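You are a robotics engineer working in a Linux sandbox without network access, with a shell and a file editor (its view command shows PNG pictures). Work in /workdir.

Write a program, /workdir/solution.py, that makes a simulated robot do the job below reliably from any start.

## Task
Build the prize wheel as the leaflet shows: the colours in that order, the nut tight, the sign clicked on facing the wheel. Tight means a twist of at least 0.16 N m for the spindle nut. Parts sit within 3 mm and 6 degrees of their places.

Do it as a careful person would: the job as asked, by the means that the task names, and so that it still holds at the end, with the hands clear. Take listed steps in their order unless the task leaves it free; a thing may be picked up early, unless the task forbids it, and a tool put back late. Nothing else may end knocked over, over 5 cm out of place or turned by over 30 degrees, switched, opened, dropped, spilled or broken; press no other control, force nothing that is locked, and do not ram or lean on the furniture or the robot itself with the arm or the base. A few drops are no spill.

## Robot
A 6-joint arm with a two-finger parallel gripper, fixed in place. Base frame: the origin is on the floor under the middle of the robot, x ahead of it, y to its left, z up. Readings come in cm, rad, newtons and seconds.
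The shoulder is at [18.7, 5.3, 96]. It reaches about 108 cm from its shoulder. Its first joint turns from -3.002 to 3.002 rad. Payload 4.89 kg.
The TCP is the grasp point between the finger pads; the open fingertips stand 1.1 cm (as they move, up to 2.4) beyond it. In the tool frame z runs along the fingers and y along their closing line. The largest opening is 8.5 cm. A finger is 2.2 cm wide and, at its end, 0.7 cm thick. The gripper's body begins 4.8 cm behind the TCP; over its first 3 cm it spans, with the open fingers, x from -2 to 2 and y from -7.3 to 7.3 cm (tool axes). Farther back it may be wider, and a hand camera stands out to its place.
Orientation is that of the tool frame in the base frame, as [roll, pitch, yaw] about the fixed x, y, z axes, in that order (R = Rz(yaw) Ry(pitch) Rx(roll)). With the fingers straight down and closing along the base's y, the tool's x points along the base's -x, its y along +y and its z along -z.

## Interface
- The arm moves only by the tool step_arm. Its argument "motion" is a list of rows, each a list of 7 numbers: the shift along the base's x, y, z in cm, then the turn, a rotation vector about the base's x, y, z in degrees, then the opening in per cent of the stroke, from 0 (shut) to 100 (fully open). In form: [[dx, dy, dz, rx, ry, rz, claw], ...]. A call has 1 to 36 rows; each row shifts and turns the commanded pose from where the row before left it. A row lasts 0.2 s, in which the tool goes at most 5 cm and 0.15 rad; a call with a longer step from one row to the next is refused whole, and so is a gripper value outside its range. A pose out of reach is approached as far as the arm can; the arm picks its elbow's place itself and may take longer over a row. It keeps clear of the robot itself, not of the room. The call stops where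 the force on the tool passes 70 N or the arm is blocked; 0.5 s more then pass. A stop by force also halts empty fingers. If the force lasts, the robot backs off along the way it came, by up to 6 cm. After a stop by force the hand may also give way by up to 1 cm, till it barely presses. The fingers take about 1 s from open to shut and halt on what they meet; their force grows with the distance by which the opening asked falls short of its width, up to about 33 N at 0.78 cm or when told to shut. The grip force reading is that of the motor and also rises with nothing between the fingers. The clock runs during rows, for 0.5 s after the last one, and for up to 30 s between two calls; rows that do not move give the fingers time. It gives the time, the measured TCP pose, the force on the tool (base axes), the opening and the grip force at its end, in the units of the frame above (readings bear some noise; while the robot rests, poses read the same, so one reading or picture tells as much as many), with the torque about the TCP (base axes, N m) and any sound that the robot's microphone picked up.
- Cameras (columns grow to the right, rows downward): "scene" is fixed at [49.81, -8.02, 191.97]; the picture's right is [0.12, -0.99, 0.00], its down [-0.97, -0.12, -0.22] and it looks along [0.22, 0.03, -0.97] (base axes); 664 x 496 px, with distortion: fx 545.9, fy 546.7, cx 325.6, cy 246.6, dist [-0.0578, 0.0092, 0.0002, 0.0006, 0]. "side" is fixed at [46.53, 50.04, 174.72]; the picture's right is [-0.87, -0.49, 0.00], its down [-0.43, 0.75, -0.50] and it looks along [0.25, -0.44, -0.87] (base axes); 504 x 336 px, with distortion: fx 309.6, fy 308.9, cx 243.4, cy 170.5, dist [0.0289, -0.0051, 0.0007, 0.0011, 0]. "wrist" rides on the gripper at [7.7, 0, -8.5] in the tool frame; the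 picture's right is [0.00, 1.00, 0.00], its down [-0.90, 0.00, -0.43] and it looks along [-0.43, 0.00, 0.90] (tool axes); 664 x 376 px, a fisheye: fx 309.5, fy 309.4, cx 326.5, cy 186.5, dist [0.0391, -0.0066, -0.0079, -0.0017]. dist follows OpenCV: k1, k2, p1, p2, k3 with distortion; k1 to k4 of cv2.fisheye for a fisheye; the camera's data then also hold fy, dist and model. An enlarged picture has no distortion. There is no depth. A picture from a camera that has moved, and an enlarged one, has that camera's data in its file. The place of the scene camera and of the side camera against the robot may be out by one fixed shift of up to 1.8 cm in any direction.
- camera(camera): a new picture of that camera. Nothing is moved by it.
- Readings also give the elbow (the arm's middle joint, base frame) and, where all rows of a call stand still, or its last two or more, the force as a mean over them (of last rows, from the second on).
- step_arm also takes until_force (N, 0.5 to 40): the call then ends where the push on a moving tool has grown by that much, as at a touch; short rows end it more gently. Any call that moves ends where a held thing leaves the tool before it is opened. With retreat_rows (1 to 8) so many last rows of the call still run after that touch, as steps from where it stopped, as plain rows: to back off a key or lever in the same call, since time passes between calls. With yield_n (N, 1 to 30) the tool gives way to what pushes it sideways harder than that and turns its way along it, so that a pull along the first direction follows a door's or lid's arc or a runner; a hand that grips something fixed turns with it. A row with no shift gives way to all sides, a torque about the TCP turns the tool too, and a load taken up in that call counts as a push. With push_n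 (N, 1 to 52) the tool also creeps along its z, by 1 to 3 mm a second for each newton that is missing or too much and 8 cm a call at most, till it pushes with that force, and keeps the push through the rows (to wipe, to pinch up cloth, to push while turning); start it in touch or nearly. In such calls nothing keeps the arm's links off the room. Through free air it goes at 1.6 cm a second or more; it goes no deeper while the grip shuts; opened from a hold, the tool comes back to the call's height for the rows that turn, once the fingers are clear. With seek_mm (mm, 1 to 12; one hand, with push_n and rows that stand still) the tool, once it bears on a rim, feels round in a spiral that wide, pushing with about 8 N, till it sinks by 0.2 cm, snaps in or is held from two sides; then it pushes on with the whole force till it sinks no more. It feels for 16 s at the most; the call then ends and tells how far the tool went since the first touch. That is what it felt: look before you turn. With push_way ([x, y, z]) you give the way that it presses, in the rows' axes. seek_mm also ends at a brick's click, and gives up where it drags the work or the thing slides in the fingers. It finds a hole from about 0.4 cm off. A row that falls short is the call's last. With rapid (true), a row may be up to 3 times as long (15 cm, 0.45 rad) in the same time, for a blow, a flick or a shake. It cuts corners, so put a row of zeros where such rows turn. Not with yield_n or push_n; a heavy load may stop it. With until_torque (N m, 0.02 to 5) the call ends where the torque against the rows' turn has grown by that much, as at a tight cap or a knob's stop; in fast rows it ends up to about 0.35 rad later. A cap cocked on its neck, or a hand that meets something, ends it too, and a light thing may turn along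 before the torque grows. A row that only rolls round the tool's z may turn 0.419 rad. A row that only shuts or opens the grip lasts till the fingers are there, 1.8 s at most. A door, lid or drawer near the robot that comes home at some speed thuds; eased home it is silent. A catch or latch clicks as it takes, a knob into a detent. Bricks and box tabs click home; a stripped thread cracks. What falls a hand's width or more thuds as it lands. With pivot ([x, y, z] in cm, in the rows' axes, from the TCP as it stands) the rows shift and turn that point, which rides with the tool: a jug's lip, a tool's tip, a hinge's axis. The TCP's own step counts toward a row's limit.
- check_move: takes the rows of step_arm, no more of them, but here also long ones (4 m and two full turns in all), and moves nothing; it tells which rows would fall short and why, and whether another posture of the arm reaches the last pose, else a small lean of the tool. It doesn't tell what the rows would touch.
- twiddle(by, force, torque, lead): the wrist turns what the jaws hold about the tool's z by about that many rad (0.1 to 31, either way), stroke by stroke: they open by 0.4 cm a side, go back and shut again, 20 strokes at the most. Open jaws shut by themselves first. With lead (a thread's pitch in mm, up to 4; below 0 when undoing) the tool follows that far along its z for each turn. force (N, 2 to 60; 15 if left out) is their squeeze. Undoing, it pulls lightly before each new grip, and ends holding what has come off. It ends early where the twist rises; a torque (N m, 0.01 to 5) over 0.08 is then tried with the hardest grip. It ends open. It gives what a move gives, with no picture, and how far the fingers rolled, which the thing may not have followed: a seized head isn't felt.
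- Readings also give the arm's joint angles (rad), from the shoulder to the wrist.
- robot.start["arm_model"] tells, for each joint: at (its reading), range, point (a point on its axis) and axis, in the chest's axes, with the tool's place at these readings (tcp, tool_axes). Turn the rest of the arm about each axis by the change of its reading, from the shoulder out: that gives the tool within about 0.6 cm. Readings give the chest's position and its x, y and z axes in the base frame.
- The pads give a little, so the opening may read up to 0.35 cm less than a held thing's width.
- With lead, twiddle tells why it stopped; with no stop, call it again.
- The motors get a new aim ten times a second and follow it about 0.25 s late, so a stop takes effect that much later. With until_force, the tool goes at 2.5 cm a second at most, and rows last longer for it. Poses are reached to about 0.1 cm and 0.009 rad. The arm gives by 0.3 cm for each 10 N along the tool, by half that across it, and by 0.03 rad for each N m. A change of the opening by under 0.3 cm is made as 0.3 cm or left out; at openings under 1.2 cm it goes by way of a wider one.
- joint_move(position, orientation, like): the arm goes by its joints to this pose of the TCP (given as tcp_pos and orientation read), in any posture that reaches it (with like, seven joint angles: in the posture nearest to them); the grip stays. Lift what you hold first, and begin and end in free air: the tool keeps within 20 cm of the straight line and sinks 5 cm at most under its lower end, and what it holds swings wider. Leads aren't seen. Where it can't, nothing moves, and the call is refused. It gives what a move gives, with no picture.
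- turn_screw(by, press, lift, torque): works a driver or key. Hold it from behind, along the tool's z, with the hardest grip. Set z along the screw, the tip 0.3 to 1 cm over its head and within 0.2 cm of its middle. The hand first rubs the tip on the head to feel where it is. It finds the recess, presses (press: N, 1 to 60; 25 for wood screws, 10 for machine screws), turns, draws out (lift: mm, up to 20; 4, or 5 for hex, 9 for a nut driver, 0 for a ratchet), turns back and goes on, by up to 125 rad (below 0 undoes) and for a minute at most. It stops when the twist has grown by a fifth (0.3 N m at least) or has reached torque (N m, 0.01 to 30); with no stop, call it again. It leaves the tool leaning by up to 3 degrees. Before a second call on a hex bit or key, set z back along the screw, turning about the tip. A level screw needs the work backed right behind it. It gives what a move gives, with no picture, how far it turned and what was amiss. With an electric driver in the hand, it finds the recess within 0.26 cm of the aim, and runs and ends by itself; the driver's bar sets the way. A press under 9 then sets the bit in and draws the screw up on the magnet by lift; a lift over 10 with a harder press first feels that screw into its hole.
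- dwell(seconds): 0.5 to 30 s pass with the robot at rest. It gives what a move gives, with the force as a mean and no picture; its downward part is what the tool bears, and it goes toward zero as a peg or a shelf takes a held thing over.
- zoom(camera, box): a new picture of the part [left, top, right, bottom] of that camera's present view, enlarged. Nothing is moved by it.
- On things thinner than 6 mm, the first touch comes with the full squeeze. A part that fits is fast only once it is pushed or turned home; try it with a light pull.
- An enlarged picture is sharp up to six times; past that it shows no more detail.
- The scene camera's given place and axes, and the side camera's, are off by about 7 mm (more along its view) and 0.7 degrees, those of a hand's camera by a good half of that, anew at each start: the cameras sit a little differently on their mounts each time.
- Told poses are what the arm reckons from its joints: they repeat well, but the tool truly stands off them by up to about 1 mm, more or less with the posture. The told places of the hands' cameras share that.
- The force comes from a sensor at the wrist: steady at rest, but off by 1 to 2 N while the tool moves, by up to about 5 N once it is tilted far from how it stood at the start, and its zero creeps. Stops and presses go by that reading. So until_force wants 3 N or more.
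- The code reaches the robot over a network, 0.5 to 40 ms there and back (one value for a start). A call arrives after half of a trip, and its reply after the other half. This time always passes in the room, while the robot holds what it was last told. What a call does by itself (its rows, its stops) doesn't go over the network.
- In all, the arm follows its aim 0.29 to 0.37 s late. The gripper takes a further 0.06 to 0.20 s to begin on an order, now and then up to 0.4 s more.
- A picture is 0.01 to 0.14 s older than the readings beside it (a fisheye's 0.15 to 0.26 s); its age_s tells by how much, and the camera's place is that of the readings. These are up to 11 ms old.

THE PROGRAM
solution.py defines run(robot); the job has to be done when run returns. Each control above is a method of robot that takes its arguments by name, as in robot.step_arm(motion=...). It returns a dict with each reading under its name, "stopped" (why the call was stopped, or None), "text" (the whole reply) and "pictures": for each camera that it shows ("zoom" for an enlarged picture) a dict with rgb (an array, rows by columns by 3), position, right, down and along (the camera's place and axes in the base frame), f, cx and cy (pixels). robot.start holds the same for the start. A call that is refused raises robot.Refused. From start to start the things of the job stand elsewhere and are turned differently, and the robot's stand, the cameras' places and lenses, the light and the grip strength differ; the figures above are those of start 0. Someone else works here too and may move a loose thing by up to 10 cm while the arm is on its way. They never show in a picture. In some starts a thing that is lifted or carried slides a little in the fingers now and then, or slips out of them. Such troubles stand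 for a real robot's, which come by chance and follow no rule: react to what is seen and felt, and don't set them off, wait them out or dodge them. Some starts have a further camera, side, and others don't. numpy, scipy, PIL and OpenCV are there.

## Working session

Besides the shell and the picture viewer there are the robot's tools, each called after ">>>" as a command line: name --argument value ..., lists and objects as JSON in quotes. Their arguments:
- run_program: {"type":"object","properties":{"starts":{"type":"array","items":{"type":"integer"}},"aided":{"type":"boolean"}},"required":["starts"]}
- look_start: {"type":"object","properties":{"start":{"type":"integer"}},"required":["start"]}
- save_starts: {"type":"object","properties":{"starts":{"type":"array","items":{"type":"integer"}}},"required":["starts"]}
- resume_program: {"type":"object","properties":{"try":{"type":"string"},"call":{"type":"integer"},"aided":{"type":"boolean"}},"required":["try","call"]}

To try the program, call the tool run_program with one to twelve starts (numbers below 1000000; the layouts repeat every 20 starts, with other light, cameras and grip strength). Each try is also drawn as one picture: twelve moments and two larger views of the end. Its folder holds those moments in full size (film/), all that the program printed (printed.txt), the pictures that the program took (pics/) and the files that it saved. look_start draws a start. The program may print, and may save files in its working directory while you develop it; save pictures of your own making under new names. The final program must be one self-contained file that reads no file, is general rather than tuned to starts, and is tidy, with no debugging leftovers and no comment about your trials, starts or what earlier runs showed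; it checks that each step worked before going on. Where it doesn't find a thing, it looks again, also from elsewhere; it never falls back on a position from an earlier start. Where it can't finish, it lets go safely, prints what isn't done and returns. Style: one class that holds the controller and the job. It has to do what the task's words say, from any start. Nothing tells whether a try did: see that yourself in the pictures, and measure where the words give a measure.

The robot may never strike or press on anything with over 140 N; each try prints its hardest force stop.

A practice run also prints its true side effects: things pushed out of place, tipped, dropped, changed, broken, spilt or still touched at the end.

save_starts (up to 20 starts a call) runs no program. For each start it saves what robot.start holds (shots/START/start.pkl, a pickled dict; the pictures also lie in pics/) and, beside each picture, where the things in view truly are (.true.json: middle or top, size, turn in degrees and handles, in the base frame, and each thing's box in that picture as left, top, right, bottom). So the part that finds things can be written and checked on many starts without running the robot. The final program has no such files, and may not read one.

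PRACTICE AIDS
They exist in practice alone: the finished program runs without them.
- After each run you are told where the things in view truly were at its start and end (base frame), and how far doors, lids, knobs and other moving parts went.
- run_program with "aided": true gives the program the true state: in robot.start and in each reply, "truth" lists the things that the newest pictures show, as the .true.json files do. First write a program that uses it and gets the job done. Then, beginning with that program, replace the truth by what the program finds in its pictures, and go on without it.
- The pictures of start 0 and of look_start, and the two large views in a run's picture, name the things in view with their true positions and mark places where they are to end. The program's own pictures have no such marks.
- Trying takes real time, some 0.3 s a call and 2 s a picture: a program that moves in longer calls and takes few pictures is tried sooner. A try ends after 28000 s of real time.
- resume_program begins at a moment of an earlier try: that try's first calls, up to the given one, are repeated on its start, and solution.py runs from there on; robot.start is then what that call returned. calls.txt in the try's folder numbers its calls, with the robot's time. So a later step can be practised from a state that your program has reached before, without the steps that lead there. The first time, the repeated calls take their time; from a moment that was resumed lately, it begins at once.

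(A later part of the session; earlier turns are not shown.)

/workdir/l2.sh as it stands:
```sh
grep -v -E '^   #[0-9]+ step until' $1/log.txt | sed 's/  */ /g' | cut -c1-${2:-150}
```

>>> run_program --starts '[20,30,32,34,35,36,37,38,39]' --aided true

```text
start 20: the program ran to its end; ended at 1124 s after 468 calls; force stops 0; side effects: none; picture: runs/032_start20/film.png
truly, at the start (base frame, cm): prize wheel foot middle [79.9, -1.4, 78.9], turned -88.0 degrees; bearing collar middle [59.4, 31.1, 76.3], turned -130.0 degrees; spinning wheel middle [78.3, 24.7, 77.4], turned -90.0 degrees; red prize wedge middle [75.0, -41.0, 77.3], turned -96.0 degrees; white prize wedge middle [86.4, -23.0, 77.1], turned -59.0 degrees; blue prize wedge middle [65.2, -36.2, 77.3], turned -90.0 degrees; yellow prize wedge middle [85.2, -44.1, 77.3], turned -90.0 degrees; green prize wedge middle [72.0, -54.7, 76.4], turned -111.0 degrees; pink prize wedge middle [85.2, -36.2, 77.3], turned -90.0 degrees; black prize wedge middle [75.1, -24.5, 77.3], turned -148.0 degrees; orange prize wedge middle [65.2, -28.3, 77.3], turned -90.0 degrees; hub cover middle [75.5, 47.1, 76.0], turned 43.0 degrees; pointer post middle [67.0, 16.4, 80.2], turned -90.0 degrees; pointer arrow middle [68.7, -15.5, 75.6], turned 98.0 degrees; spindle nut middle [61.1, 4.3, 75.7], turned -71.0 degrees; prize wheel sign middle [99.3, 35.2, 76.0], turned 123.0 degrees
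truly, at the end (base frame, cm): prize wheel foot middle [79.9, -1.4, 78.9], turned -88.0 degrees; bearing collar middle [77.0, -1.5, 77.0], turned -172.0 degrees; spinning wheel middle [77.0, -1.5, 79.3], turned -87.0 degrees; red prize wedge middle [82.7, -1.3, 79.8], turned -87.0 degrees; white prize wedge middle [81.2, -5.3, 79.8], turned -132.0 degrees; blue prize wedge middle [77.2, -7.2, 79.8], turned -177.0 degrees; yellow prize wedge middle [73.1, -5.7, 79.8], turned 137.0 degrees; green prize wedge middle [71.4, -1.7, 79.8], turned 92.0 degrees; pink prize wedge middle [72.8, 2.4, 79.8], turned 48.0 degrees; black prize wedge middle [76.7, 4.3, 79.8], turned 2.0 degrees; orange prize wedge middle [80.9, 2.7, 79.8], turned -43.0 degrees; hub cover middle [77.0, -1.5, 80.4], turned 3.0 degrees; pointer post middle [89.4, -1.1, 80.5], turned -88.0 degrees; pointer arrow middle [87.4, -1.1, 82.8], turned -88.0 degrees; spindle nut middle [77.0, -1.5, 82.4], turned -82.0 degrees; prize wheel sign middle [89.4, -1.1, 86.4], turned -89.0 degrees
Setback: the pink has been moved.
Setback: the black has slipped out of the fingers.
The prize wheel is built.

start 30: the program ran to its end; ended at 697 s after 241 calls; force stops 0; side effects: none; picture: runs/032_start30/film.png
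truly, at the start (base frame, cm): prize wheel foot middle [66.2, -3.8, 78.9], turned -89.0 degrees; bearing collar middle [60.2, 45.9, 75.8], turned 166.0 degrees; spinning wheel middle [63.3, 24.7, 77.4], turned -90.0 degrees; red prize wedge middle [60.2, -36.2, 77.3], turned -90.0 degrees; white prize wedge middle [89.5, -36.3, 76.4], turned 108.0 degrees; blue prize wedge middle [50.2, -36.2, 77.3], turned -90.0 degrees; yellow prize wedge middle [70.2, -44.1, 77.3], turned -90.0 degrees; green prize wedge middle [60.2, -44.1, 77.3], turned -90.0 degrees; pink prize wedge middle [70.2, -36.2, 77.3], turned -90.0 degrees; black prize wedge middle [47.3, 1.4, 76.4], turned -108.0 degrees; orange prize wedge middle [47.3, -15.7, 76.4], turned 62.0 degrees; hub cover middle [45.9, 12.3, 76.5], turned -15.0 degrees; pointer post middle [52.0, 16.4, 80.2], turned -90.0 degrees; pointer arrow middle [59.8, -55.1, 75.6], turned 62.0 degrees; spindle nut middle [61.4, 40.9, 75.7], turned 178.0 degrees; prize wheel sign middle [81.4, 36.0, 76.0], turned 49.0 degrees
truly, at the end (base frame, cm): prize wheel foot middle [66.2, -3.8, 78.9], turned -89.0 degrees; bearing collar middle [63.3, -3.9, 77.0], turned 98.0 degrees; spinning wheel middle [63.3, -3.9, 79.3], turned -88.0 degrees; red prize wedge middle [69.1, -3.8, 79.8], turned -89.0 degrees; white prize wedge middle [89.5, -36.3, 76.4], turned 108.0 degrees; blue prize wedge middle [50.2, -36.2, 77.3], turned -90.0 degrees; yellow prize wedge middle [70.2, -44.1, 77.3], turned -90.0 degrees; green prize wedge middle [60.2, -44.1, 77.3], turned -90.0 degrees; pink prize wedge middle [70.2, -36.2, 77.3], turned -90.0 degrees; black prize wedge middle [47.3, 1.4, 76.4], turned -108.0 degrees; orange prize wedge middle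 [47.3, -15.7, 76.4], turned 62.0 degrees; hub cover middle [45.9, 12.3, 76.5], turned -15.0 degrees; pointer post middle [52.0, 16.4, 80.2], turned -90.0 degrees; pointer arrow middle [59.8, -55.1, 75.6], turned 62.0 degrees; spindle nut middle [61.4, 40.9, 75.7], turned 178.0 degrees; prize wheel sign middle [81.4, 36.0, 76.0], turned 49.0 degrees
Setback: there is no clear way for the arm.
Setback: there is no clear way for the arm.
Setback: there is no clear way for the arm.
Setback: there is no clear way for the arm.
Setback: there is no clear way for the arm.
Setback: there is no clear way for the arm.
Setback: there is no clear way for the arm.
Setback: there is no clear way for the arm.
Setback: there is no clear way for the arm.
Setback: there is no clear way for the arm.
Setback: there is no clear way for the arm.
Setback: there is no clear way for the arm.
Setback: there is no clear way for the arm.
Setback: there is no clear way for the arm.
Not done: not fitted: white, blue, yellow, green, pink, black, orange, cover, nut, post, arrow, sign.

start 32: the program ran to its end; ended at 968 s after 420 calls; force stops 0; side effects: none; picture: runs/032_start32/film.png
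truly, at the start (base frame, cm): prize wheel foot middle [59.4, -7.1, 78.9], turned -83.0 degrees; bearing collar middle [41.0, 2.9, 75.8], turned -5.0 degrees; spinning wheel middle [57.6, 18.1, 77.4], turned -90.0 degrees; red prize wedge middle [54.0, -40.9, 77.3], turned -91.0 degrees; white prize wedge middle [69.1, -32.3, 77.3], turned 171.0 degrees; blue prize wedge middle [39.2, -38.6, 77.3], turned -53.0 degrees; yellow prize wedge middle [63.9, -49.0, 77.3], turned -91.0 degrees; green prize wedge middle [43.7, -60.0, 76.4], turned 81.0 degrees; pink prize wedge middle [64.0, -41.1, 77.3], turned -91.0 degrees; black prize wedge middle [54.8, -31.4, 77.3], turned -20.0 degrees; orange prize wedge middle [40.1, -22.4, 76.4], turned 92.0 degrees; hub cover middle [55.6, 40.4, 76.0], turned -130.0 degrees; pointer post middle [46.3, 9.7, 80.2], turned -90.0 degrees; pointer arrow middle [51.0, -20.1, 75.6], turned 84.0 degrees; spindle nut middle [42.0, 12.7, 76.6], turned 47.0 degrees; prize wheel sign middle [68.0, 27.9, 78.9], turned -90.0 degrees
truly, at the end (base frame, cm): prize wheel foot middle [59.4, -7.1, 78.9], turned -83.0 degrees; bearing collar middle [56.5, -7.4, 77.0], turned 0.0 degrees; spinning wheel middle [56.5, -7.5, 79.3], turned -80.0 degrees; red prize wedge middle [62.2, -6.5, 79.8], turned -80.0 degrees; white prize wedge middle [61.3, -10.8, 79.8], turned -126.0 degrees; blue prize wedge middle [57.5, -13.2, 79.8], turned -170.0 degrees; yellow prize wedge middle [53.2, -12.2, 79.8], turned 145.0 degrees; green prize wedge middle [51.0, -8.4, 79.8], turned 100.0 degrees; pink prize wedge middle [51.9, -4.2, 79.8], turned 55.0 degrees; black prize wedge middle [55.5, -1.8, 79.8], turned 10.0 degrees; orange prize wedge middle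 [59.9, -2.8, 79.8], turned -35.0 degrees; hub cover middle [56.6, -7.5, 80.4], turned 178.0 degrees; pointer post middle [68.8, -5.9, 80.5], turned -83.0 degrees; pointer arrow middle [66.9, -6.2, 82.8], turned -83.0 degrees; spindle nut middle [56.5, -7.5, 82.4], turned 7.0 degrees; prize wheel sign middle [68.8, -5.9, 86.4], turned -83.0 degrees
Setback: the red does not go into its place.
The prize wheel is built.

start 34: the program ran to its end; ended at 1176 s after 511 calls; force stops 0; side effects: none; picture: runs/032_start34/film.png
truly, at the start (base frame, cm): prize wheel foot middle [74.9, 8.5, 78.9], turned 47.0 degrees; bearing collar middle [64.0, 52.5, 75.8], turned 157.0 degrees; spinning wheel middle [73.3, 34.7, 77.4], turned -90.0 degrees; red prize wedge middle [71.0, -26.2, 77.3], turned -87.0 degrees; white prize wedge middle [84.1, -11.7, 77.0], turned 165.0 degrees; blue prize wedge middle [61.1, -26.6, 77.3], turned -87.0 degrees; yellow prize wedge middle [81.4, -35.8, 77.3], turned 72.0 degrees; green prize wedge middle [71.4, -34.1, 77.3], turned -87.0 degrees; pink prize wedge middle [83.3, -22.8, 77.3], turned 2.0 degrees; black prize wedge middle [72.3, -12.1, 77.0], turned 74.0 degrees; orange prize wedge middle [53.4, -11.4, 76.4], turned -21.0 degrees; hub cover middle [54.1, 28.9, 76.6], turned -34.0 degrees; pointer post middle [62.0, 26.4, 80.2], turned -90.0 degrees; pointer arrow middle [58.0, -38.0, 76.5], turned 47.0 degrees; spindle nut middle [57.3, 5.1, 75.7], turned 125.0 degrees; prize wheel sign middle [93.6, 36.8, 76.0], turned 165.0 degrees
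truly, at the end (base frame, cm): prize wheel foot middle [74.9, 8.5, 78.9], turned 47.0 degrees; bearing collar middle [77.0, 6.5, 77.0], turned 100.0 degrees; spinning wheel middle [77.0, 6.5, 79.3], turned 49.0 degrees; red prize wedge middle [72.8, 10.3, 79.8], turned 49.0 degrees; white prize wedge middle [76.7, 12.3, 79.8], turned 4.0 degrees; blue prize wedge middle [80.8, 10.8, 79.8], turned -42.0 degrees; yellow prize wedge middle [82.8, 6.8, 79.8], turned -86.0 degrees; green prize wedge middle [81.3, 2.7, 79.8], turned -132.0 degrees; pink prize wedge middle [77.4, 0.8, 79.8], turned -177.0 degrees; black prize wedge middle [73.3, 2.2, 79.8], turned 139.0 degrees; orange prize wedge middle [71.4, 6.1, 79.8], turned 94.0 degrees; hub cover middle [77.0, 6.5, 80.4], turned -68.0 degrees; pointer post middle [67.9, 14.9, 80.5], turned -132.0 degrees; pointer arrow middle [69.3, 13.6, 82.8], turned 47.0 degrees; spindle nut middle [77.0, 6.5, 82.4], turned 138.0 degrees; prize wheel sign middle [67.9, 14.9, 86.4], turned 47.0 degrees
Setback: the collar has slipped out of the fingers.
Setback: the yellow does not go into its place.
Setback: the green does not go into its place.
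The prize wheel is built.

start 35: the program ran to its end; ended at 1031 s after 429 calls; force stops 0; side effects: none; picture: runs/032_start35/film.png
truly, at the start (base frame, cm): prize wheel foot middle [69.6, -0.1, 78.9], turned -85.0 degrees; bearing collar middle [65.6, 13.0, 75.8], turned -98.0 degrees; spinning wheel middle [65.3, 29.0, 77.4], turned -90.0 degrees; red prize wedge middle [65.2, -31.2, 77.3], turned -90.0 degrees; white prize wedge middle [89.2, -40.0, 76.4], turned -163.0 degrees; blue prize wedge middle [55.8, -50.7, 76.4], turned -84.0 degrees; yellow prize wedge middle [75.2, -39.1, 77.3], turned -90.0 degrees; green prize wedge middle [65.2, -39.1, 77.3], turned -90.0 degrees; pink prize wedge middle [75.2, -31.2, 77.3], turned -90.0 degrees; black prize wedge middle [63.5, -17.2, 76.9], turned -139.0 degrees; orange prize wedge middle [51.0, -23.4, 77.3], turned -145.0 degrees; hub cover middle [62.4, 49.9, 76.0], turned 42.0 degrees; pointer post middle [53.9, 20.8, 80.2], turned -90.0 degrees; pointer arrow middle [58.1, -35.8, 76.5], turned -15.0 degrees; spindle nut middle [50.6, 6.3, 75.7], turned -13.0 degrees; prize wheel sign middle [85.8, 38.6, 76.0], turned -78.0 degrees
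truly, at the end (base frame, cm): prize wheel foot middle [69.6, -0.1, 78.9], turned -85.0 degrees; bearing collar middle [66.7, -0.4, 77.0], turned -101.0 degrees; spinning wheel middle [66.7, -0.4, 79.3], turned -86.0 degrees; red prize wedge middle [72.4, -0.1, 79.8], turned -86.0 degrees; white prize wedge middle [71.0, -4.2, 79.8], turned -131.0 degrees; blue prize wedge middle [67.1, -6.1, 79.8], turned -176.0 degrees; yellow prize wedge middle [62.9, -4.8, 79.8], turned 139.0 degrees; green prize wedge middle [61.0, -0.8, 79.8], turned 94.0 degrees; pink prize wedge middle [62.4, 3.3, 79.8], turned 49.0 degrees; black prize wedge middle [66.3, 5.3, 79.8], turned 3.0 degrees; orange prize wedge middle [70.5, 3.9, 79.8], turned -42.0 degrees; hub cover middle [66.7, -0.4, 80.4], turned 4.0 degrees; pointer post middle [79.1, 0.8, 80.5], turned -85.0 degrees; pointer arrow middle [77.1, 0.6, 82.8], turned -85.0 degrees; spindle nut middle [66.7, -0.4, 82.4], turned -33.0 degrees; prize wheel sign middle [79.1, 0.8, 86.4], turned -85.0 degrees
Setback: the green has been moved.
Setback: the arrow has slipped out of the fingers.
The prize wheel is built.

start 36: the program ran to its end; ended at 1084 s after 461 calls; force stops 0; side effects: none; picture: runs/032_start36/film.png
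truly, at the start (base frame, cm): prize wheel foot middle [77.0, -2.4, 78.9], turned -60.0 degrees; bearing collar middle [58.5, 25.7, 75.8], turned 160.0 degrees; spinning wheel middle [78.3, 29.7, 77.4], turned -90.0 degrees; red prize wedge middle [75.2, -31.2, 77.3], turned -90.0 degrees; white prize wedge middle [85.2, -23.3, 77.3], turned -90.0 degrees; blue prize wedge middle [65.2, -31.2, 77.3], turned -90.0 degrees; yellow prize wedge middle [100.3, -34.3, 76.4], turned 175.0 degrees; green prize wedge middle [76.8, -42.9, 77.3], turned 17.0 degrees; pink prize wedge middle [86.5, -39.2, 77.3], turned -2.0 degrees; black prize wedge middle [75.2, -23.3, 77.3], turned -90.0 degrees; orange prize wedge middle [63.6, -21.8, 77.3], turned -72.0 degrees; hub cover middle [70.2, 45.2, 76.5], turned 68.0 degrees; pointer post middle [67.0, 21.4, 80.2], turned -90.0 degrees; pointer arrow middle [62.2, -46.1, 75.9], turned -44.0 degrees; spindle nut middle [57.9, 33.3, 75.7], turned -9.0 degrees; prize wheel sign middle [96.4, 37.2, 76.0], turned -69.0 degrees
truly, at the end (base frame, cm): prize wheel foot middle [77.0, -2.4, 78.9], turned -60.0 degrees; bearing collar middle [74.5, -3.8, 77.0], turned 143.0 degrees; spinning wheel middle [74.5, -3.8, 79.3], turned -59.0 degrees; red prize wedge middle [79.4, -0.8, 79.8], turned -59.0 degrees; white prize wedge middle [80.0, -5.2, 79.8], turned -104.0 degrees; blue prize wedge middle [77.4, -8.7, 79.8], turned -149.0 degrees; yellow prize wedge middle [73.1, -9.3, 79.8], turned 166.0 degrees; green prize wedge middle [69.6, -6.8, 79.8], turned 120.0 degrees; pink prize wedge middle [69.0, -2.4, 79.8], turned 76.0 degrees; black prize wedge middle [71.6, 1.1, 79.8], turned 31.0 degrees; orange prize wedge middle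 [76.0, 1.8, 79.8], turned -15.0 degrees; hub cover middle [74.5, -3.8, 80.4], turned 26.0 degrees; pointer post middle [85.3, 2.4, 80.5], turned -60.0 degrees; pointer arrow middle [83.6, 1.4, 82.8], turned -60.0 degrees; spindle nut middle [74.5, -3.8, 82.4], turned -31.0 degrees; prize wheel sign middle [85.3, 2.4, 86.4], turned -61.0 degrees
Setback: the red has been moved.
Setback: the white has slipped out of the fingers.
Setback: the white has slipped out of the fingers.
The prize wheel is built.

start 37: the program ran to its end; ended at 943 s after 400 calls; force stops 0; side effects: none; picture: runs/032_start37/film.png
truly, at the start (base frame, cm): prize wheel foot middle [62.1, -10.5, 78.9], turned -62.0 degrees; bearing collar middle [60.3, 33.7, 75.8], turned -58.0 degrees; spinning wheel middle [63.3, 14.7, 77.4], turned -90.0 degrees; red prize wedge middle [61.7, -46.3, 77.3], turned -90.0 degrees; white prize wedge middle [73.1, -29.7, 76.4], turned -10.0 degrees; blue prize wedge middle [47.3, -58.0, 77.5], turned 176.0 degrees; yellow prize wedge middle [78.2, -55.7, 77.1], turned -8.0 degrees; green prize wedge middle [64.8, -57.9, 77.3], turned -116.0 degrees; pink prize wedge middle [72.4, -43.0, 77.3], turned -173.0 degrees; black prize wedge middle [55.4, -28.7, 76.4], turned -1.0 degrees; orange prize wedge middle [51.2, -43.0, 77.3], turned 29.0 degrees; hub cover middle [53.8, 31.6, 76.0], turned -97.0 degrees; pointer post middle [52.0, 6.4, 80.2], turned -90.0 degrees; pointer arrow middle [42.5, -18.7, 75.6], turned -71.0 degrees; spindle nut middle [42.4, 12.7, 75.7], turned -134.0 degrees; prize wheel sign middle [79.8, 26.4, 76.0], turned 163.0 degrees
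truly, at the end (base frame, cm): prize wheel foot middle [62.1, -10.5, 78.9], turned -62.0 degrees; bearing collar middle [59.6, -11.9, 77.0], turned -117.0 degrees; spinning wheel middle [59.6, -11.9, 79.3], turned -62.0 degrees; red prize wedge middle [64.7, -9.3, 79.8], turned -62.0 degrees; white prize wedge middle [65.1, -13.6, 79.8], turned -107.0 degrees; blue prize wedge middle [62.3, -17.0, 79.8], turned -153.0 degrees; yellow prize wedge middle [57.9, -17.3, 79.8], turned 163.0 degrees; green prize wedge middle [54.6, -14.6, 79.8], turned 118.0 degrees; pink prize wedge middle [54.2, -10.2, 79.8], turned 72.0 degrees; black prize wedge middle [57.0, -6.8, 79.8], turned 28.0 degrees; orange prize wedge middle [61.3, -6.4, 79.8], turned -17.0 degrees; hub cover middle [59.6, -11.9, 80.4], turned 156.0 degrees; pointer post middle [70.6, -6.1, 80.5], turned -152.0 degrees; pointer arrow middle [68.8, -7.0, 82.8], turned -62.0 degrees; spindle nut middle [59.6, -11.9, 82.4], turned -153.0 degrees; prize wheel sign middle [70.6, -6.1, 86.4], turned -62.0 degrees
The prize wheel is built.

start 38: the program ran to its end; ended at 937 s after 405 calls; force stops 0; side effects: none; picture: runs/032_start38/film.png
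truly, at the start (base frame, cm): prize wheel foot middle [64.4, -6.1, 78.9], turned -90.0 degrees; bearing collar middle [49.5, 6.0, 75.8], turned 93.0 degrees; spinning wheel middle [63.3, 24.7, 77.4], turned -90.0 degrees; red prize wedge middle [58.3, -32.6, 77.3], turned 153.0 degrees; white prize wedge middle [75.1, -26.0, 77.5], turned -92.0 degrees; blue prize wedge middle [48.1, -21.6, 76.9], turned -167.0 degrees; yellow prize wedge middle [85.5, -31.2, 76.4], turned 56.0 degrees; green prize wedge middle [60.2, -44.1, 77.3], turned -90.0 degrees; pink prize wedge middle [70.2, -36.2, 77.3], turned -90.0 degrees; black prize wedge middle [47.3, -46.1, 77.3], turned -141.0 degrees; orange prize wedge middle [46.1, -10.3, 76.4], turned -121.0 degrees; hub cover middle [65.3, 8.3, 76.0], turned -70.0 degrees; pointer post middle [52.0, 16.4, 80.2], turned -90.0 degrees; pointer arrow middle [58.9, -51.3, 75.6], turned -103.0 degrees; spindle nut middle [44.2, -0.9, 75.7], turned 71.0 degrees; prize wheel sign middle [83.5, 36.5, 76.0], turned 33.0 degrees
truly, at the end (base frame, cm): prize wheel foot middle [64.4, -6.1, 78.9], turned -90.0 degrees; bearing collar middle [61.5, -6.0, 77.0], turned 99.0 degrees; spinning wheel middle [61.5, -6.1, 79.3], turned -88.0 degrees; red prize wedge middle [67.2, -5.9, 79.8], turned -88.0 degrees; white prize wedge middle [65.6, -10.1, 79.8], turned -133.0 degrees; blue prize wedge middle [61.7, -11.8, 79.8], turned -178.0 degrees; yellow prize wedge middle [57.5, -10.3, 79.8], turned 137.0 degrees; green prize wedge middle [55.8, -6.3, 79.8], turned 92.0 degrees; pink prize wedge middle [57.3, -2.2, 79.8], turned 47.0 degrees; black prize wedge middle [61.3, -0.3, 79.8], turned 1.0 degrees; orange prize wedge middle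 [65.4, -2.0, 79.8], turned -43.0 degrees; hub cover middle [61.5, -6.1, 80.4], turned -113.0 degrees; pointer post middle [73.9, -6.0, 80.5], turned -91.0 degrees; pointer arrow middle [71.9, -6.0, 82.8], turned -91.0 degrees; spindle nut middle [61.5, -6.1, 82.4], turned 90.0 degrees; prize wheel sign middle [73.9, -6.0, 86.4], turned -91.0 degrees
The prize wheel is built.

start 39: the program ran to its end; ended at 1060 s after 449 calls; force stops 0; side effects: none; picture: runs/032_start39/film.png
truly, at the start (base frame, cm): prize wheel foot middle [75.7, -8.1, 78.9], turned 149.0 degrees; bearing collar middle [54.9, 25.6, 76.7], turned 116.0 degrees; spinning wheel middle [71.9, 23.2, 77.4], turned -88.0 degrees; red prize wedge middle [70.2, -36.2, 77.3], turned -90.0 degrees; white prize wedge middle [80.2, -28.3, 77.3], turned -90.0 degrees; blue prize wedge middle [56.6, -15.2, 76.4], turned -169.0 degrees; yellow prize wedge middle [80.2, -44.1, 77.3], turned -90.0 degrees; green prize wedge middle [70.2, -27.8, 77.3], turned 89.0 degrees; pink prize wedge middle [80.2, -36.2, 77.3], turned -90.0 degrees; black prize wedge middle [60.2, -43.7, 77.3], turned -178.0 degrees; orange prize wedge middle [54.9, -29.5, 77.2], turned -180.0 degrees; hub cover middle [64.6, 38.8, 76.5], turned 35.0 degrees; pointer post middle [60.8, 14.6, 80.2], turned -88.0 degrees; pointer arrow middle [70.5, -58.4, 75.6], turned 49.0 degrees; spindle nut middle [59.0, 5.0, 75.7], turned -29.0 degrees; prize wheel sign middle [92.4, 32.8, 76.0], turned 101.0 degrees
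truly, at the end (base frame, cm): prize wheel foot middle [75.7, -8.1, 78.9], turned 149.0 degrees; bearing collar middle [77.2, -5.6, 77.0], turned 97.0 degrees; spinning wheel middle [77.2, -5.6, 79.3], turned 151.0 degrees; red prize wedge middle [74.3, -10.6, 79.8], turned 151.0 degrees; white prize wedge middle [71.7, -7.1, 79.8], turned 106.0 degrees; blue prize wedge middle [72.1, -2.8, 79.8], turned 60.0 degrees; yellow prize wedge middle [75.7, -0.1, 79.8], turned 16.0 degrees; green prize wedge middle [80.1, -0.6, 79.8], turned -30.0 degrees; pink prize wedge middle [82.7, -4.0, 79.8], turned -74.0 degrees; black prize wedge middle [82.2, -8.4, 79.8], turned -119.0 degrees; orange prize wedge middle [78.7, -11.1, 79.8], turned -165.0 degrees; hub cover middle [77.2, -5.6, 80.4], turned -8.0 degrees; pointer post middle [70.8, -16.2, 80.5], turned -121.0 degrees; pointer arrow middle [71.8, -14.5, 82.8], turned 149.0 degrees; spindle nut middle [77.2, -5.6, 82.4], turned -31.0 degrees; prize wheel sign middle [70.8, -16.2, 86.4], turned 149.0 degrees
Setback: the black does not go into its place.
The prize wheel is built.
```

```bash
cd /workdir && ./lv.py runs/032_start* | cut -c1-170; bash l2.sh runs/032_start30 | sed -n 20,50p
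```

```text
===== runs/032_start20
 #75 track foot True [0.81] moved [0.03 0.02 0. ] [0. 0. 3.4] err [-0.01 0.19 -0.13] tilt 0.0/0
 #104 located red 0.73 [82.5 -1. 79.8] err [-0.06 0.02 -0.02] tilt 4.4/0 aside 0.03 above 0.16 turn 4.5
 #137 load blue [0.46 0.91] moved [-0.09 0.03 -0.02] [-1.2 0.9 3.1] err [ 0.03 0.06 -0.03] tilt 1.3/4
 #140 pushed blue False short 0.20
 #156 located yellow 0.88 [ 85.2 -44.1 77. ] err [-0.02 -0.04 -0.28] tilt 0.2/0 
 #164 load yellow [0.38 0.86] moved [-0.17 -0.2 -1.39] [-14.6 10.8 1. ] err [ 0.04 -0.02 -0.11] tilt 18.3/19
 #201 refit pink False [0.88 0.89 0.06] err [ 6.96 -3.15 -0.21] tilt 0.8/0
*** Setback: the pink has been moved.
 #238 step p [ 76.18 -16.05 84.95] f [-0.8 -0.4 -0.2] gap 0.0 | stopped in row 7: the held thing left the tool; the commanded pose is now the measured one
*** Setback: the black has slipped out of the fingers.
 #320 track foot True [0.83] moved [ 0. 0.01 -0. ] [ 0. -0. 0.9] err [-0.05 0.22 -0.13] tilt 0.1/0
 #344 load post [0.61 0.93] moved [-0.14 -0.06 -0. ] [ 0.6 -0.8 -0.4] err [-0.21 -0.01 0.09] tilt 1.0/1
 #349 step push_n=12 seek_mm=3 [-0.04, -0.41, -1.99] stopped in row 3: it
 #351 step push_n=12 seek_mm=3 [-0.17, -0.16, -0.02] stopped in row 3: it
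 #352 step push_n=12 seek_mm=3 [-0.23, 0.12, 0.01]
 seat post [0.27 0.85] before [ 0.57 -0.04 3. ] after [ 0.57 -0.04 3. ]
 #396 located arrow 0.89 [87.2 -1.2 82.9] err [-0.15 -0.05 0.15] tilt 1.2/3 aside 0.13 above 0.14 turn 1.2
#464 true_up False -0.0
*** The prize wheel is built.
steps {'pink': [194, 202, 223], 'black': [227, 239, 260], 'post': [332, 354, 371], 'sign': [396, 412, 428, 448]}
===== runs/032_start30
 #103 located red 0.78 [69. -3.7 79.8] err [-0.12 0.07 0.04] tilt 4.8/0 aside 0.03 above 0.18 turn 4.9
 seat red [0.79 0.81] before [0.04 0.16 4.91] after [0.14 0. 0.9 ]
*** Setback: there is no clear way for the arm.
*** Setback: there is no clear way for the arm.
*** Setback: there is no clear way for the arm.
*** Setback: there is no clear way for the arm.
*** Setback: there is no clear way for the arm.
*** Setback: there is no clear way for the arm.
*** Setback: there is no clear way for the arm.
*** Setback: there is no clear way for the arm.
*** Setback: there is no clear way for the arm.
*** Setback: there is no clear way for the arm.
*** Setback: there is no clear way for the arm.
*** Setback: there is no clear way for the arm.
*** Setback: there is no clear way for the arm.
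*** Setback: there is no clear way for the arm.
*** Not done: not fitted: white, blue, yellow, green, pink, black, orange, cover, nut, post, arrow, sign.
steps {'white': [103, 109, 119, 129, 139, 149, 159, 169, 179, 189, 199, 209, 219, 229]}
===== runs/032_start32
 #60 located collar 0.76 [56.7 -7.4 77. ] err [0.16 0.02 0. ] tilt 5.9/0 aside 0.07 above 0.05 turn 5.9
 seat collar [0.88 0.84] before [0.07 0.05 5.91] after [ 0.07 -0.03 0.7 ]
 #73 track foot True [0.82] moved [-0. 0.03 0. ] [0. 0. 2.9] err [ 0.04 0.24 -0.1 ] tilt 0.0/0
 #96 pushed red False short 0.27
 #102 pushed red False short 0.35
 #108 pushed red False short 0.27
*** Setback: the red does not go into its place.
 #138 located red 0.75 [62.1 -6.4 80. ] err [-0.04 0.05 0.19] tilt 3.5/0 aside 0.15 above 0.33 turn 3.6
 seat red [0.76 0.74] before [0.09 0.33 3.52] after [0.09 0.07 0.66]
 #153 pushed white False short 0.30
 #159 pushed white False short 0.30
 #291 pushed orange False short 0.34
*** The prize wheel is built.
steps {'red': [81, 113, 134]}
===== runs/032_start34
 #50 step until_force=12 p [64.02 52.51 81.02] f [ 0. -0.9 0.3] gap 0.0 | stopped in row 9: the held thing left the tool; the commanded pose is now the measured one
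*** Setback: the collar has slipped out of the fingers.
 #175 pushed yellow False short 0.44
 #181 pushed yellow False short 0.44
 #187 pushed yellow False short 0.45
*** Setback: the yellow does not go into its place.
 #232 pushed green False short 0.25
 #238 pushed green False short 0.17
 #244 pushed green False short 0.37
*** Setback: the green does not go into its place.
 #277 aim-tool [-0.13 0.07 0.05] [-0.16 0.16 -0.03] 6
 #289 pushed pink False short 0.36
 #295 pushed pink False short 0.40
 #328 located black 0.76 [73.6 1.9 79.5] err [ 0.09 -0.05 -0.3 ] tilt 0.6/0 aside 0.16 above -0.23 turn 0.8
#507 true_up False -0.0
*** The prize wheel is built.
steps {'collar': [39, 51, 72], 'yellow': [160, 192, 213], 'green': [217, 249, 270], 'sign': [439, 455, 471, 491]}
===== runs/032_start35
 #97 pushed red False short 0.27
 #103 pushed red False short 0.40
 #115 located red 0.72 [72.3 -0. 79.8] err [-0.08 -0.01 0.04] tilt 4.5/0 aside 0.03 above 0.19 turn 4.6
 seat red [0.69 0.73] before [0.06 0.17 4.7 ] after [ 0.13 -0.02 0.76]
 #185 refit green False [0.78 0.9 0.09] err [-9.39 0.26 -0.15] tilt 0.2/0
*** Setback: the green has been moved.
 #313 step push_n=8 seek_mm=3 [-0.01, 0.0, 0.0] stopped in row 3: it sank
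 seat post [0.72 0.78] before [ 0.03 -0.01 3.52] after [ 0.03 -0.01 3.52]
 #349 located arrow 0.79 [ 58.1 -35.8 76.5] err [-0.01 -0.02 0.02] tilt 3.3/0 
 #356 step p [ 59.26 -33.16 81.02] f [ 0.3 -0.4 -0.2] gap 0.0 | stopped in row 1: the held thing left the tool; the commanded pose is now the measured one
*** Setback: the arrow has slipped out of the fingers.
 #365 located arrow 0.77 [ 58.4 -35.4 76.5] err [ 0.01 -0. -0.03] tilt 2.9/0 
 seat arrow [0.83 0.88] before [0.1 0.12 2.11] after [0.07 0.04 0.94]
*** The prize wheel is built.
steps {'green': [178, 186, 207], 'arrow': [345, 357, 379], 'sign': [383, 399, 419]}
===== runs/032_start36
 #61 located collar 0.87 [74.6 -3.9 77. ] err [ 0.12 -0.06 0.04] tilt 3.7/0 aside 0.10 above -0.01 turn 3.7
 #89 refit red False [0.8 0.88 0.16] err [1.15 2.65 0.04] tilt 0.6/0
*** Setback: the red has been moved.
 #109 pushed red False short 0.26
 #115 pushed red False short 0.32
 #127 located red 0.74 [79.2 -0.7 80. ] err [ 0.05 -0.07 0.16] tilt 4.4/0 aside 0.15 above 0.20 turn 4.4
 seat red [0.69 0.76] before [0.12 0.17 4.3 ] after [0.12 0.17 4.3 ]
 #138 step p [ 84.95 -15.12 84.15] f [ 0.4 -0.5 -0.7] gap 0.0 | stopped in row 5: the held thing left the tool; the commanded pose is now the measured one
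*** Setback: the white has slipped out of the fingers.
 #143 hunt white True err [-7.12 13.02 0.56] tilt 173.7/0 20s
 #158 step p [ 83.62 -10.3 85.31] f [ 0.5 -0.6 -0.9] gap 0.0 | stopped in row 6: the held thing left the tool; the commanded pose is now the measured one
*** Setback: the white has slipped out of the fingers.
 #163 hunt white True err [ 0.19 -0.07 -0.35] tilt 3.0/0 27s
 #376 recognise post False [85.29 2.3 80.53] 2.5 err [ 0.09 -0.1 0.03] tilt 0.0/0
 #380 hunt post False err [ 0.09 -0.1 0.03] tilt 0.0/0 11s
 #384 located post 0.64 [85.4 2.4 80.5] err [ 0.18 -0.03 0.01] tilt 1.1/0 aside 0.12 above -0.01 turn 3.1
 #405 located arrow 0.74 [83.6 1.3 82.9] err [ 0.09 -0.05 0.17] tilt 2.3/3 aside 0.05 above 0.03 turn 2.3
 #435 load sign [0.85 0.89] moved [-0.02 0. -0. ] [ 0.2 0.1 -0. ] err [0.07 0.02 0.19] tilt 0.2/0
#457 true_up False 0.0
*** The prize wheel is built.
steps {'red': [82, 90, 123], 'white': [127, 139, 159, 180], 'sign': [405, 421, 441]}
===== runs/032_start37
 seat green [0.82 0.71] before [0.13 0.22 2.4 ] after [ 0.08 -0.03 0.63]
 #391 aim-tool [0.12 0.01 0.12] [0. 0. 0.] 1
*** The prize wheel is built.
steps {'sign': [339, 355, 371, 391]}
===== runs/032_start38
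 #61 located collar 0.82 [61.5 -6.1 77. ] err [-0.01 -0.14 0.05] tilt 4.1/0 aside 0.09 above 0.05 turn 4.1
 #103 located red 0.72 [67.1 -6. 79.9] err [-0.12 -0.07 0.08] tilt 4.8/0 aside 0.05 above 0.19 turn 5.0
 seat red [0.74 0.75] before [0.05 0.17 4.78] after [ 0.09 -0.02 0.3 ]
 #241 load orange [0.77 0.79] moved [-0.27 -0.15 0.31] [ 0.2 -0.2 -0.2] err [-0.3 -0.28 0.26] tilt 0.2/0
 #244 pushed orange False short 0.64
 #327 located arrow 0.86 [ 58.8 -51.4 75.7] err [-0.1 -0.07 0.05] tilt 3.0/0 
*** The prize wheel is built.
steps {'sign': [344, 360, 376, 396]}
===== runs/032_start39
 #203 pushed pink False short 0.22
 #209 pushed pink False short 0.36
 #236 pushed black False short 0.16
 #242 pushed black False short 0.16
 #248 pushed black False short 0.24
*** Setback: the black does not go into its place.
*** The prize wheel is built.
steps {'black': [221, 253, 274], 'sign': [387, 403, 419, 439]}
 #86 located red 0.84 [ 60.2 -36.2 77.2] err [ 0.02 -0.01 -0.14] tilt 0.6/0 
 #94 load red [0.41 0.83] moved [-0.01 0.11 -0. ] [ 1.1 -0.9 -3.4] err [-0.03 0.01 -0.03] tilt 1.6/3
 #95 track wheel True [0.96] moved [ 0.01 -0.02 -0.02] [0.1 0.1 0. ] err [-0.02 -0.01 -0.07] tilt 0.1/0
 #97 pushed red True short -0.10
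#99 step red t=210
 #103 located red 0.78 [69. -3.7 79.8] err [-0.12 0.07 0.04] tilt 4.8/0 aside 0.03 above 0.18 turn 4.9
 #103 track wheel True [0.92 0.86] moved [-0.06 0.03 0.02] [-0.1 0. -0.1] err [ 0.02 0.02 -0.05] tilt 0.1/0
 seat red [0.79 0.81] before [0.04 0.16 4.91] after [0.14 0. 0.9 ]
#103 step white t=214
 #107 located white 0.88 [ 89.5 -36.3 76.3] err [ 0.05 0.04 -0.09] tilt 0.6/0 
*** Setback: there is no clear way for the arm.
#109 step white t=227
 #113 hunt white True err [-0.03 0.05 0.03] tilt 2.0/0 22s
 #117 located white 0.88 [ 89.6 -36.3 76.3] err [ 0.06 0.03 -0.12] tilt 0.5/0 
*** Setback: there is no clear way for the arm.
#119 step white t=260
 #123 hunt white True err [ 0.06 0.03 -0.18] tilt 0.6/0 21s
 #127 located white 0.88 [ 89.6 -36.2 76.3] err [ 0.06 0.05 -0.11] tilt 0.4/0 
*** Setback: there is no clear way for the arm.
#129 step white t=295
 #133 hunt white True err [ 0.06 0.05 -0.11] tilt 0.5/0 22s
 #137 located white 0.89 [ 89.6 -36.3 76.3] err [ 0.06 0.03 -0.12] tilt 0.5/0 
*** Setback: there is no clear way for the arm.
#139 step white t=332
 #143 hunt white True err [ 0.04 0.01 -0.15] tilt 0.7/0 28s
 #147 located white 0.87 [ 89.6 -36.2 76.4] err [ 0.06 0.06 -0.05] tilt 0.7/0 
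*** Setback: there is no clear way for the arm.
#149 step white t=370
 #153 hunt white True err [-0.04 0.07 -0.01] tilt 1.8/0 25s
 #157 located white 0.88 [ 89.6 -36.3 76.3] err [ 0.06 0.05 -0.14] tilt 0.4/0 
*** Setback: there is no clear way for the arm.
```

```bash
cd /workdir && for k in 32 34 35 36 39; do echo == $k; grep -E "pushed (red|white|blue|yellow|green|pink|black|orange)|load (red|white|blue|yellow|green|pink|black|orange)|track wheel|until_force=5|plan " runs/032_start$k/log.txt | sed 's/  */ /g' | grep -B3 -E "pushed \w+ False" | cut -c1-150 | head -44; done
```

```text
== 32
 #93 load red [0.72 0.9 ] moved [-0.05 -0.03 0.04] [ 0.2 -0.1 -0.2] err [-0.02 0.08 -0.03] tilt 0.5/1
 #94 track wheel True [0.95] moved [ 0.02 -0.01 -0.01] [-0. 0. 0.] err [ 0.01 0.01 -0.08] tilt 0.1/0
 #96 step until_force=5 p [64.38 -5.91 82.08] f [-0.5 0.2 -0.3] gap 1.22 | stopped in row 7: force
 #96 pushed red False short 0.27
 #99 load red [0.75 0.81] moved [0. 0.04 0.01] [-0.2 0.5 -0.6] err [-0.01 0.07 -0.13] tilt 0.4/0
 #100 track wheel True [0.95] moved [-0.05 -0.01 0. ] [ 0. 0. -0.] err [ 0.06 0.1 -0.08] tilt 0.1/0
 #102 step until_force=5 p [64.38 -6.05 82.11] f [-0.1 -0.1 -0.6] gap 1.22 | stopped in row 7: force
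 #102 pushed red False short 0.35
 #105 load red [0.79 0.87] moved [ 0. -0.01 0.02] [-0.2 0.8 -0.3] err [-0.05 0.1 -0.12] tilt 0.7/1
 #106 track wheel True [0.95] moved [-0.01 -0.03 0.01] [-0. -0. -1.1] err [ 0.05 0.07 -0.07] tilt 0.1/0
 #108 step until_force=5 p [64.37 -6.01 82.1 ] f [-0.6 -0.4 -0.4] gap 1.22 | stopped in row 7: force
 #108 pushed red False short 0.27
--
 #150 load white [0.68 0.87] moved [-0.09 0.06 0.03] [-0.5 -0.2 0. ] err [-0.05 0.13 -0.06] tilt 0.6/0
 #151 track wheel True [0.81] moved [-0.02 0.02 0.01] [-0.3 -0.1 0.2] err [ 0.03 0.1 -0.05] tilt 0.4/0
 #153 step until_force=5 p [ 63.14 -11.89 82.18] f [-0.3 0.2 0.7] gap 1.22 | stopped in row 7: force
 #153 pushed white False short 0.30
 #156 load white [0.8 0.86] moved [ 0.02 -0.03 0.02] [-0.1 -0. -0.1] err [-0.02 0.15 -0.09] tilt 0.3/1
 #157 track wheel True [0.82] moved [-0.01 0. -0. ] [ 0. -0. -0.1] err [ 0.02 0.1 -0.05] tilt 0.3/0
 #159 step until_force=5 p [ 63.04 -11.99 82.11] f [ 0. -0.1 -1.1] gap 1.22 | stopped in row 7: force
 #159 pushed white False short 0.30
--
 #288 load orange [0.57 0.88] moved [ 0.02 -0.06 0.02] [ 0.7 -0.4 0. ] err [ 0.02 -0.01 -0.12] tilt 0.4/1
 #289 track wheel True [0.66] moved [0.03 0.02 0.11] [-0.2 0. 0.3] err [0.02 0.13 0.05] tilt 0.5/0
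 #291 step until_force=5 p [61.16 -0.79 82.1 ] f [-0.5 0. -0.6] gap 1.22 | stopped in row 7: force
 #291 pushed orange False short 0.34
== 34
 #172 load yellow [0.72 0.84] moved [-0.07 -0.03 0.02] [ 0.5 -1.2 0.1] err [-0.03 -0.09 -0.17] tilt 1.5/1
 #173 track wheel True [0.72] moved [-0.04 0.01 0.08] [ 0.3 0.5 -0.3] err [ 0.08 -0.09 -0.02] tilt 1.1/1
 #175 step until_force=5 p [85.13 6.68 82.2 ] f [-0.5 -0.6 1. ] gap 1.2 | stopped in row 7: force
 #175 pushed yellow False short 0.44
 #178 load yellow [0.65 0.88] moved [-0.01 0.04 0.02] [ 0. -0.1 -0.1] err [-0.09 0. -0.12] tilt 1.3/2
 #179 track wheel True [0.71] moved [-0.02 0.03 -0.01] [ 0.5 -0.1 0. ] err [ 0.06 -0.07 -0.03] tilt 0.6/1
 #181 step until_force=5 p [85.09 6.65 82.19] f [-0.4 -0.4 1. ] gap 1.2 | stopped in row 7: force
 #181 pushed yellow False short 0.44
 #184 load yellow [0.77 0.88] moved [-0.04 -0.02 0. ] [-0.1 0.1 0.1] err [-0.1 -0.06 -0.16] tilt 0.7/2
 #185 track wheel True [0.72] moved [-0.01 -0.02 -0.01] [-0.2 -0. 0.1] err [ 0.05 -0.09 -0.04] tilt 0.8/1
 #187 step until_force=5 p [85.08 6.82 82.19] f [-0.2 -0.3 0.4] gap 1.2 | stopped in row 7: force
 #187 pushed yellow False short 0.45
--
 #229 load green [0.73 0.82] moved [-0.01 0.02 0.01] [ 0.7 -0.3 -0.5] err [ 0.07 0.05 -0.09] tilt 0.2/1
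 #230 track wheel True [0.71] moved [-0.03 0.02 0.05] [ 0.1 0.3 -0.2] err [ 0.06 -0.09 -0.04] tilt 0.6/1
 #232 step until_force=5 p [82.81 1. 82.16] f [-0.7 1. -0.2] gap 1.2 | stopped in row 7: force
 #232 pushed green False short 0.25
 #235 load green [0.84 0.87] moved [-0.02 0.01 0.01] [0.5 0.3 0. ] err [-0.03 0.04 -0.06] tilt 0.3/2
 #236 track wheel True [0.71] moved [0.02 0.01 0.01] [-0.6 0.1 -0.1] err [ 0.08 -0.06 -0.03] tilt 1.2/2
 #238 step until_force=5 p [82.76 0.99 82.19] f [-1.1 1. 1. ] gap 1.2 | stopped in row 8: force
 #238 pushed green False short 0.17
 #241 load green [0.73 0.87] moved [-0.01 -0.03 0.01] [ 0.1 0.1 -0.2] err [-0.04 -0.04 -0.09] tilt 1.2/2
 #242 track wheel True [0.71] moved [-0.05 0.04 -0.01] [ 0.9 -0.3 -0.2] err [ 0.02 -0.05 -0.05] tilt 0.3/1
 #244 step until_force=5 p [82.93 1.03 82.27] f [-0.7 0.1 1.3] gap 1.2 | stopped in row 7: force
 #244 pushed green False short 0.37
--
 #286 load pink [0.63 0.76] moved [0.01 0.14 0.03] [-1. -0.2 -0.4] err [ 0.09 0.06 -0.2 ] tilt 1.0/0
 #287 track wheel True [0.66] moved [-0.02 0.04 0.01] [-0. 0.2 -0.2] err [ 0.02 -0.04 -0.05] tilt 0.1/0
 #289 step until_force=5 p [77.39 -1.57 82.08] f [ 0. 0. -0.1] gap 1.2 | stopped in row 7: force
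 #289 pushed pink False short 0.36
 #292 load pink [0.66 0.77] moved [0.01 0.04 0.04] [-0. -0.3 0.4] err [-0.03 0.13 -0.07] tilt 0.4/1
 #293 track wheel True [0.66] moved [ 0.03 -0.05 -0.01] [-0. -0. 0.3] err [ 0.05 0.02 -0.06] tilt 0.1/0
 #295 step until_force=5 p [77.38 -1.73 82.15] f [ 0. -0.3 1.9] gap 1.2 | stopped in row 7: force
 #295 pushed pink False short 0.40
== 35
 #94 load red [0.62 0.87] moved [-0.07 -0.03 0.06] [-0.3 0.3 -0.3] err [-0.05 0. -0.12] tilt 0.4/0
 #95 track wheel True [0.93] moved [-0.03 -0. -0.01] [-0. 0. -0.] err [ 0.03 -0.06 -0.07] tilt 0.1/0
 #97 step until_force=5 p [74.63 0.17 82. ] f [ 0.3 0.2 -0.8] gap 1.2 | stopped in row 7: force
 #97 pushed red False short 0.27
 #100 load red [0.79 0.84] moved [-0.03 -0.01 0.02] [-0.2 -0.1 0.1] err [-0.13 -0.06 -0.07] tilt 0.3/0
 #101 track wheel True [0.95] moved [-0. -0. -0.] [-0. -0. 0.1] err [ 0.03 -0.07 -0.08] tilt 0.1/0
 #103 step until_force=5 p [74.79 0.1 82.2 ] f [0.4 0.2 1.5] gap 1.2 | stopped in row 7: force
 #103 pushed red False short 0.40
== 36
 #106 load red [0.66 0.92] moved [-0.02 -0.06 0.01] [-0.4 -0.2 -0.1] err [ 0.01 -0.04 0.07] tilt 0.3/1
 #107 track wheel True [0.95] moved [-0.01 -0. -0.01] [ 0. -0.1 -0. ] err [ 0.08 -0.05 0.02] tilt 0.1/0
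 #109 step until_force=5 p [81.31 0.47 82.2 ] f [ 0. -0.6 -0.5] gap 1.21 | stopped in row 7: force
 #109 pushed red False short 0.26
 #112 load red [0.81 0.92] moved [-0.01 0.02 0.01] [-0.1 0.5 0. ] err [-0.03 -0.11 0.04] tilt 0.4/1
 #113 track wheel True [0.95] moved [-0.02 -0.01 -0.01] [ 0. -0. -0.1] err [ 0.06 -0.06 0.01] tilt 0.1/0
 #115 step until_force=5 p [81.34 0.41 82.28] f [-1.1 -0.4 0.1] gap 1.21 | stopped in row 7: force
 #115 pushed red False short 0.32
== 39
 #200 load pink [0.63 0.88] moved [-0.02 -0.06 0.04] [-0.2 0.2 0.4] err [ 0.01 -0.04 -0.11] tilt 0.5/0
 #201 track wheel True [0.67] moved [ 0.03 -0.01 0.08] [ 0. 0.5 -0.2] err [ 0.05 -0.06 0.05] tilt 0.7/0
 #203 step until_force=5 p [85. -3.92 82.06] f [ 0.2 0.7 -0.1] gap 1.2 | stopped in row 7: force
 #203 pushed pink False short 0.22
 #206 load pink [0.78 0.89] moved [-0.01 0.01 0.04] [-0. -0.2 -0.4] err [-0.07 -0.05 -0.11] tilt 0.3/0
 #207 track wheel True [0.67] moved [-0.02 0.03 0. ] [-0.1 0. -0.5] err [ 0.03 -0.03 0.05] tilt 0.8/0
 #209 step until_force=5 p [85.01 -3.99 82.16] f [ 0.8 0.5 -0.3] gap 1.2 | stopped in row 8: force
 #209 pushed pink False short 0.36
--
 #233 load black [0.68 0.88] moved [-0.04 0.07 0.04] [-0.1 -1. 0.2] err [ 0.02 0.07 -0.16] tilt 1.1/1
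 #234 track wheel True [0.67] moved [0.04 0. 0.1 ] [0.1 0.4 0. ] err [0.04 0.01 0.04] tilt 0.4/0
 #236 step until_force=5 p [83.95 -9.83 82.03] f [ 0.6 0.1 -0.2] gap 1.2 | stopped in row 8: force
 #236 pushed black False short 0.16
 #239 load black [0.8 0.9] moved [-0.03 -0. 0.02] [-0.4 -0.4 -0.1] err [-0.11 0.07 -0.13] tilt 0.5/1
 #240 track wheel True [0.67] moved [ 0. -0.01 -0. ] [-0. 0. 0.2] err [ 0.04 -0. 0.04] tilt 0.4/0
 #242 step until_force=5 p [83.87 -9.96 81.99] f [ 0.3 0.6 -1. ] gap 1.2 | stopped in row 8: force
 #242 pushed black False short 0.16
 #245 load black [0.87 0.88] moved [ 0.02 -0.02 0.01] [ 0.4 0.8 -0.1] err [-0.04 0.06 -0.15] tilt 1.0/1
 #246 track wheel True [0.67] moved [-0.03 0.01 -0.01] [-0. -0.1 -0.1] err [0.01 0.01 0.03] tilt 0.3/0
 #248 step until_force=5 p [83.96 -9.77 82.07] f [ 0.3 0.9 -0.8] gap 1.2 | stopped in row 8: force
 #248 pushed black False short 0.24
```

```bash
cd /workdir && for r in 020 021 023 026 027 032; do for d in runs/${r}_start*; do echo -n "$d: "; grep -E "pushed (red|white|blue|yellow|green|pink|black|orange)" $d/log.txt | awk '{printf "%s%s ", substr($3,1,1), $6}'; echo; done; done
```

```text
runs/020_start1: r0.00 r0.42 r0.46 r0.46 r0.00 r0.00 r0.42 r0.46 r0.42 r0.00 r0.41 r0.41 r0.45 r0.00 r0.00 
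runs/020_start2: r0.00 w0.00 b0.00 y0.00 g0.00 p0.00 b0.00 o0.00 
runs/020_start4: r0.00 w0.00 b0.00 y0.00 g-0.00 p0.00 b0.00 o0.29 o0.00 
runs/021_start1: r0.00 w0.00 b0.00 y0.00 g0.32 g0.00 p0.00 b0.00 o0.00 
runs/021_start13: r0.00 w0.00 b0.00 y0.00 g0.00 p0.00 b0.00 o0.00 
runs/021_start5: r0.00 w0.00 b0.00 y0.00 g0.00 p0.00 b0.00 o0.00 
runs/021_start9: r0.00 w0.00 b-0.00 y0.00 g0.00 p0.00 b-0.00 o0.00 
runs/023_start11: r0.00 w0.00 b0.00 y0.36 y0.36 y0.38 y0.00 g0.00 p0.00 b0.00 o0.00 
runs/023_start13: r0.00 w0.00 b0.00 y0.00 g0.34 g-0.00 p0.00 b0.00 o0.00 
runs/023_start3: r0.00 w0.00 b0.00 y-0.00 g-0.00 p0.00 b-0.00 o0.00 
runs/023_start6: r0.00 w-0.00 b0.00 y0.00 g0.00 p0.00 b-0.00 o0.00 
runs/023_start7: r0.00 w0.00 b0.00 y0.00 g0.00 p0.00 b0.00 o0.00 
runs/023_start8: r0.00 w0.00 b0.00 y0.00 g0.00 p0.00 b0.29 b0.00 o0.00 
runs/026_start10: 
runs/026_start12: r-0.17 w-0.24 b-0.17 y-0.24 g-0.22 p-0.17 b-0.15 o-0.17 
runs/026_start14: r-0.13 
runs/026_start15: r0.37 r0.35 r0.45 r-0.18 w-0.20 b-0.10 y-0.24 g-0.18 p-0.15 b-0.15 o-0.19 
runs/027_start16: r0.24 w-0.18 b-0.18 y-0.13 
runs/027_start17: r-0.15 w-0.13 b-0.17 
runs/027_start18: r-0.16 w-0.22 b-0.16 y-0.05 
runs/027_start19: r-0.16 w-0.16 
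runs/032_start20: r-0.17 w-0.15 b0.20 b0.01 y-0.15 g-0.11 p-0.08 b-0.09 o-0.12 
runs/032_start30: r-0.10 
runs/032_start32: r0.27 r0.35 r0.27 r-0.16 w0.30 w0.30 w-0.15 b-0.26 y-0.22 g-0.15 p-0.10 b-0.15 o0.34 o-0.07 
runs/032_start34: r-0.16 w-0.10 b-0.21 y0.44 y0.44 y0.45 y-0.14 g0.25 g0.17 g0.37 g-0.18 p0.36 p0.40 p-0.09 b-0.18 o-0.10 
runs/032_start35: r0.27 r0.40 r-0.07 w-0.20 b-0.11 y-0.16 g-0.18 p-0.15 b-0.17 o0.00 
runs/032_start36: r0.26 r0.32 r-0.18 w-0.27 b-0.19 y-0.10 g-0.11 p-0.07 b-0.05 o-0.14 
runs/032_start37: r-0.15 w-0.19 b-0.14 y-0.19 g-0.12 p-0.12 b0.00 o-0.14 
runs/032_start38: r-0.15 w-0.17 b-0.18 y-0.06 g-0.23 p-0.13 b-0.13 o0.64 o-0.13 
runs/032_start39: r-0.12 w-0.16 b-0.20 y-0.21 g-0.21 p0.22 p0.36 p0.02 b0.16 b0.16 b0.24 b-0.17 o-0.18 
```

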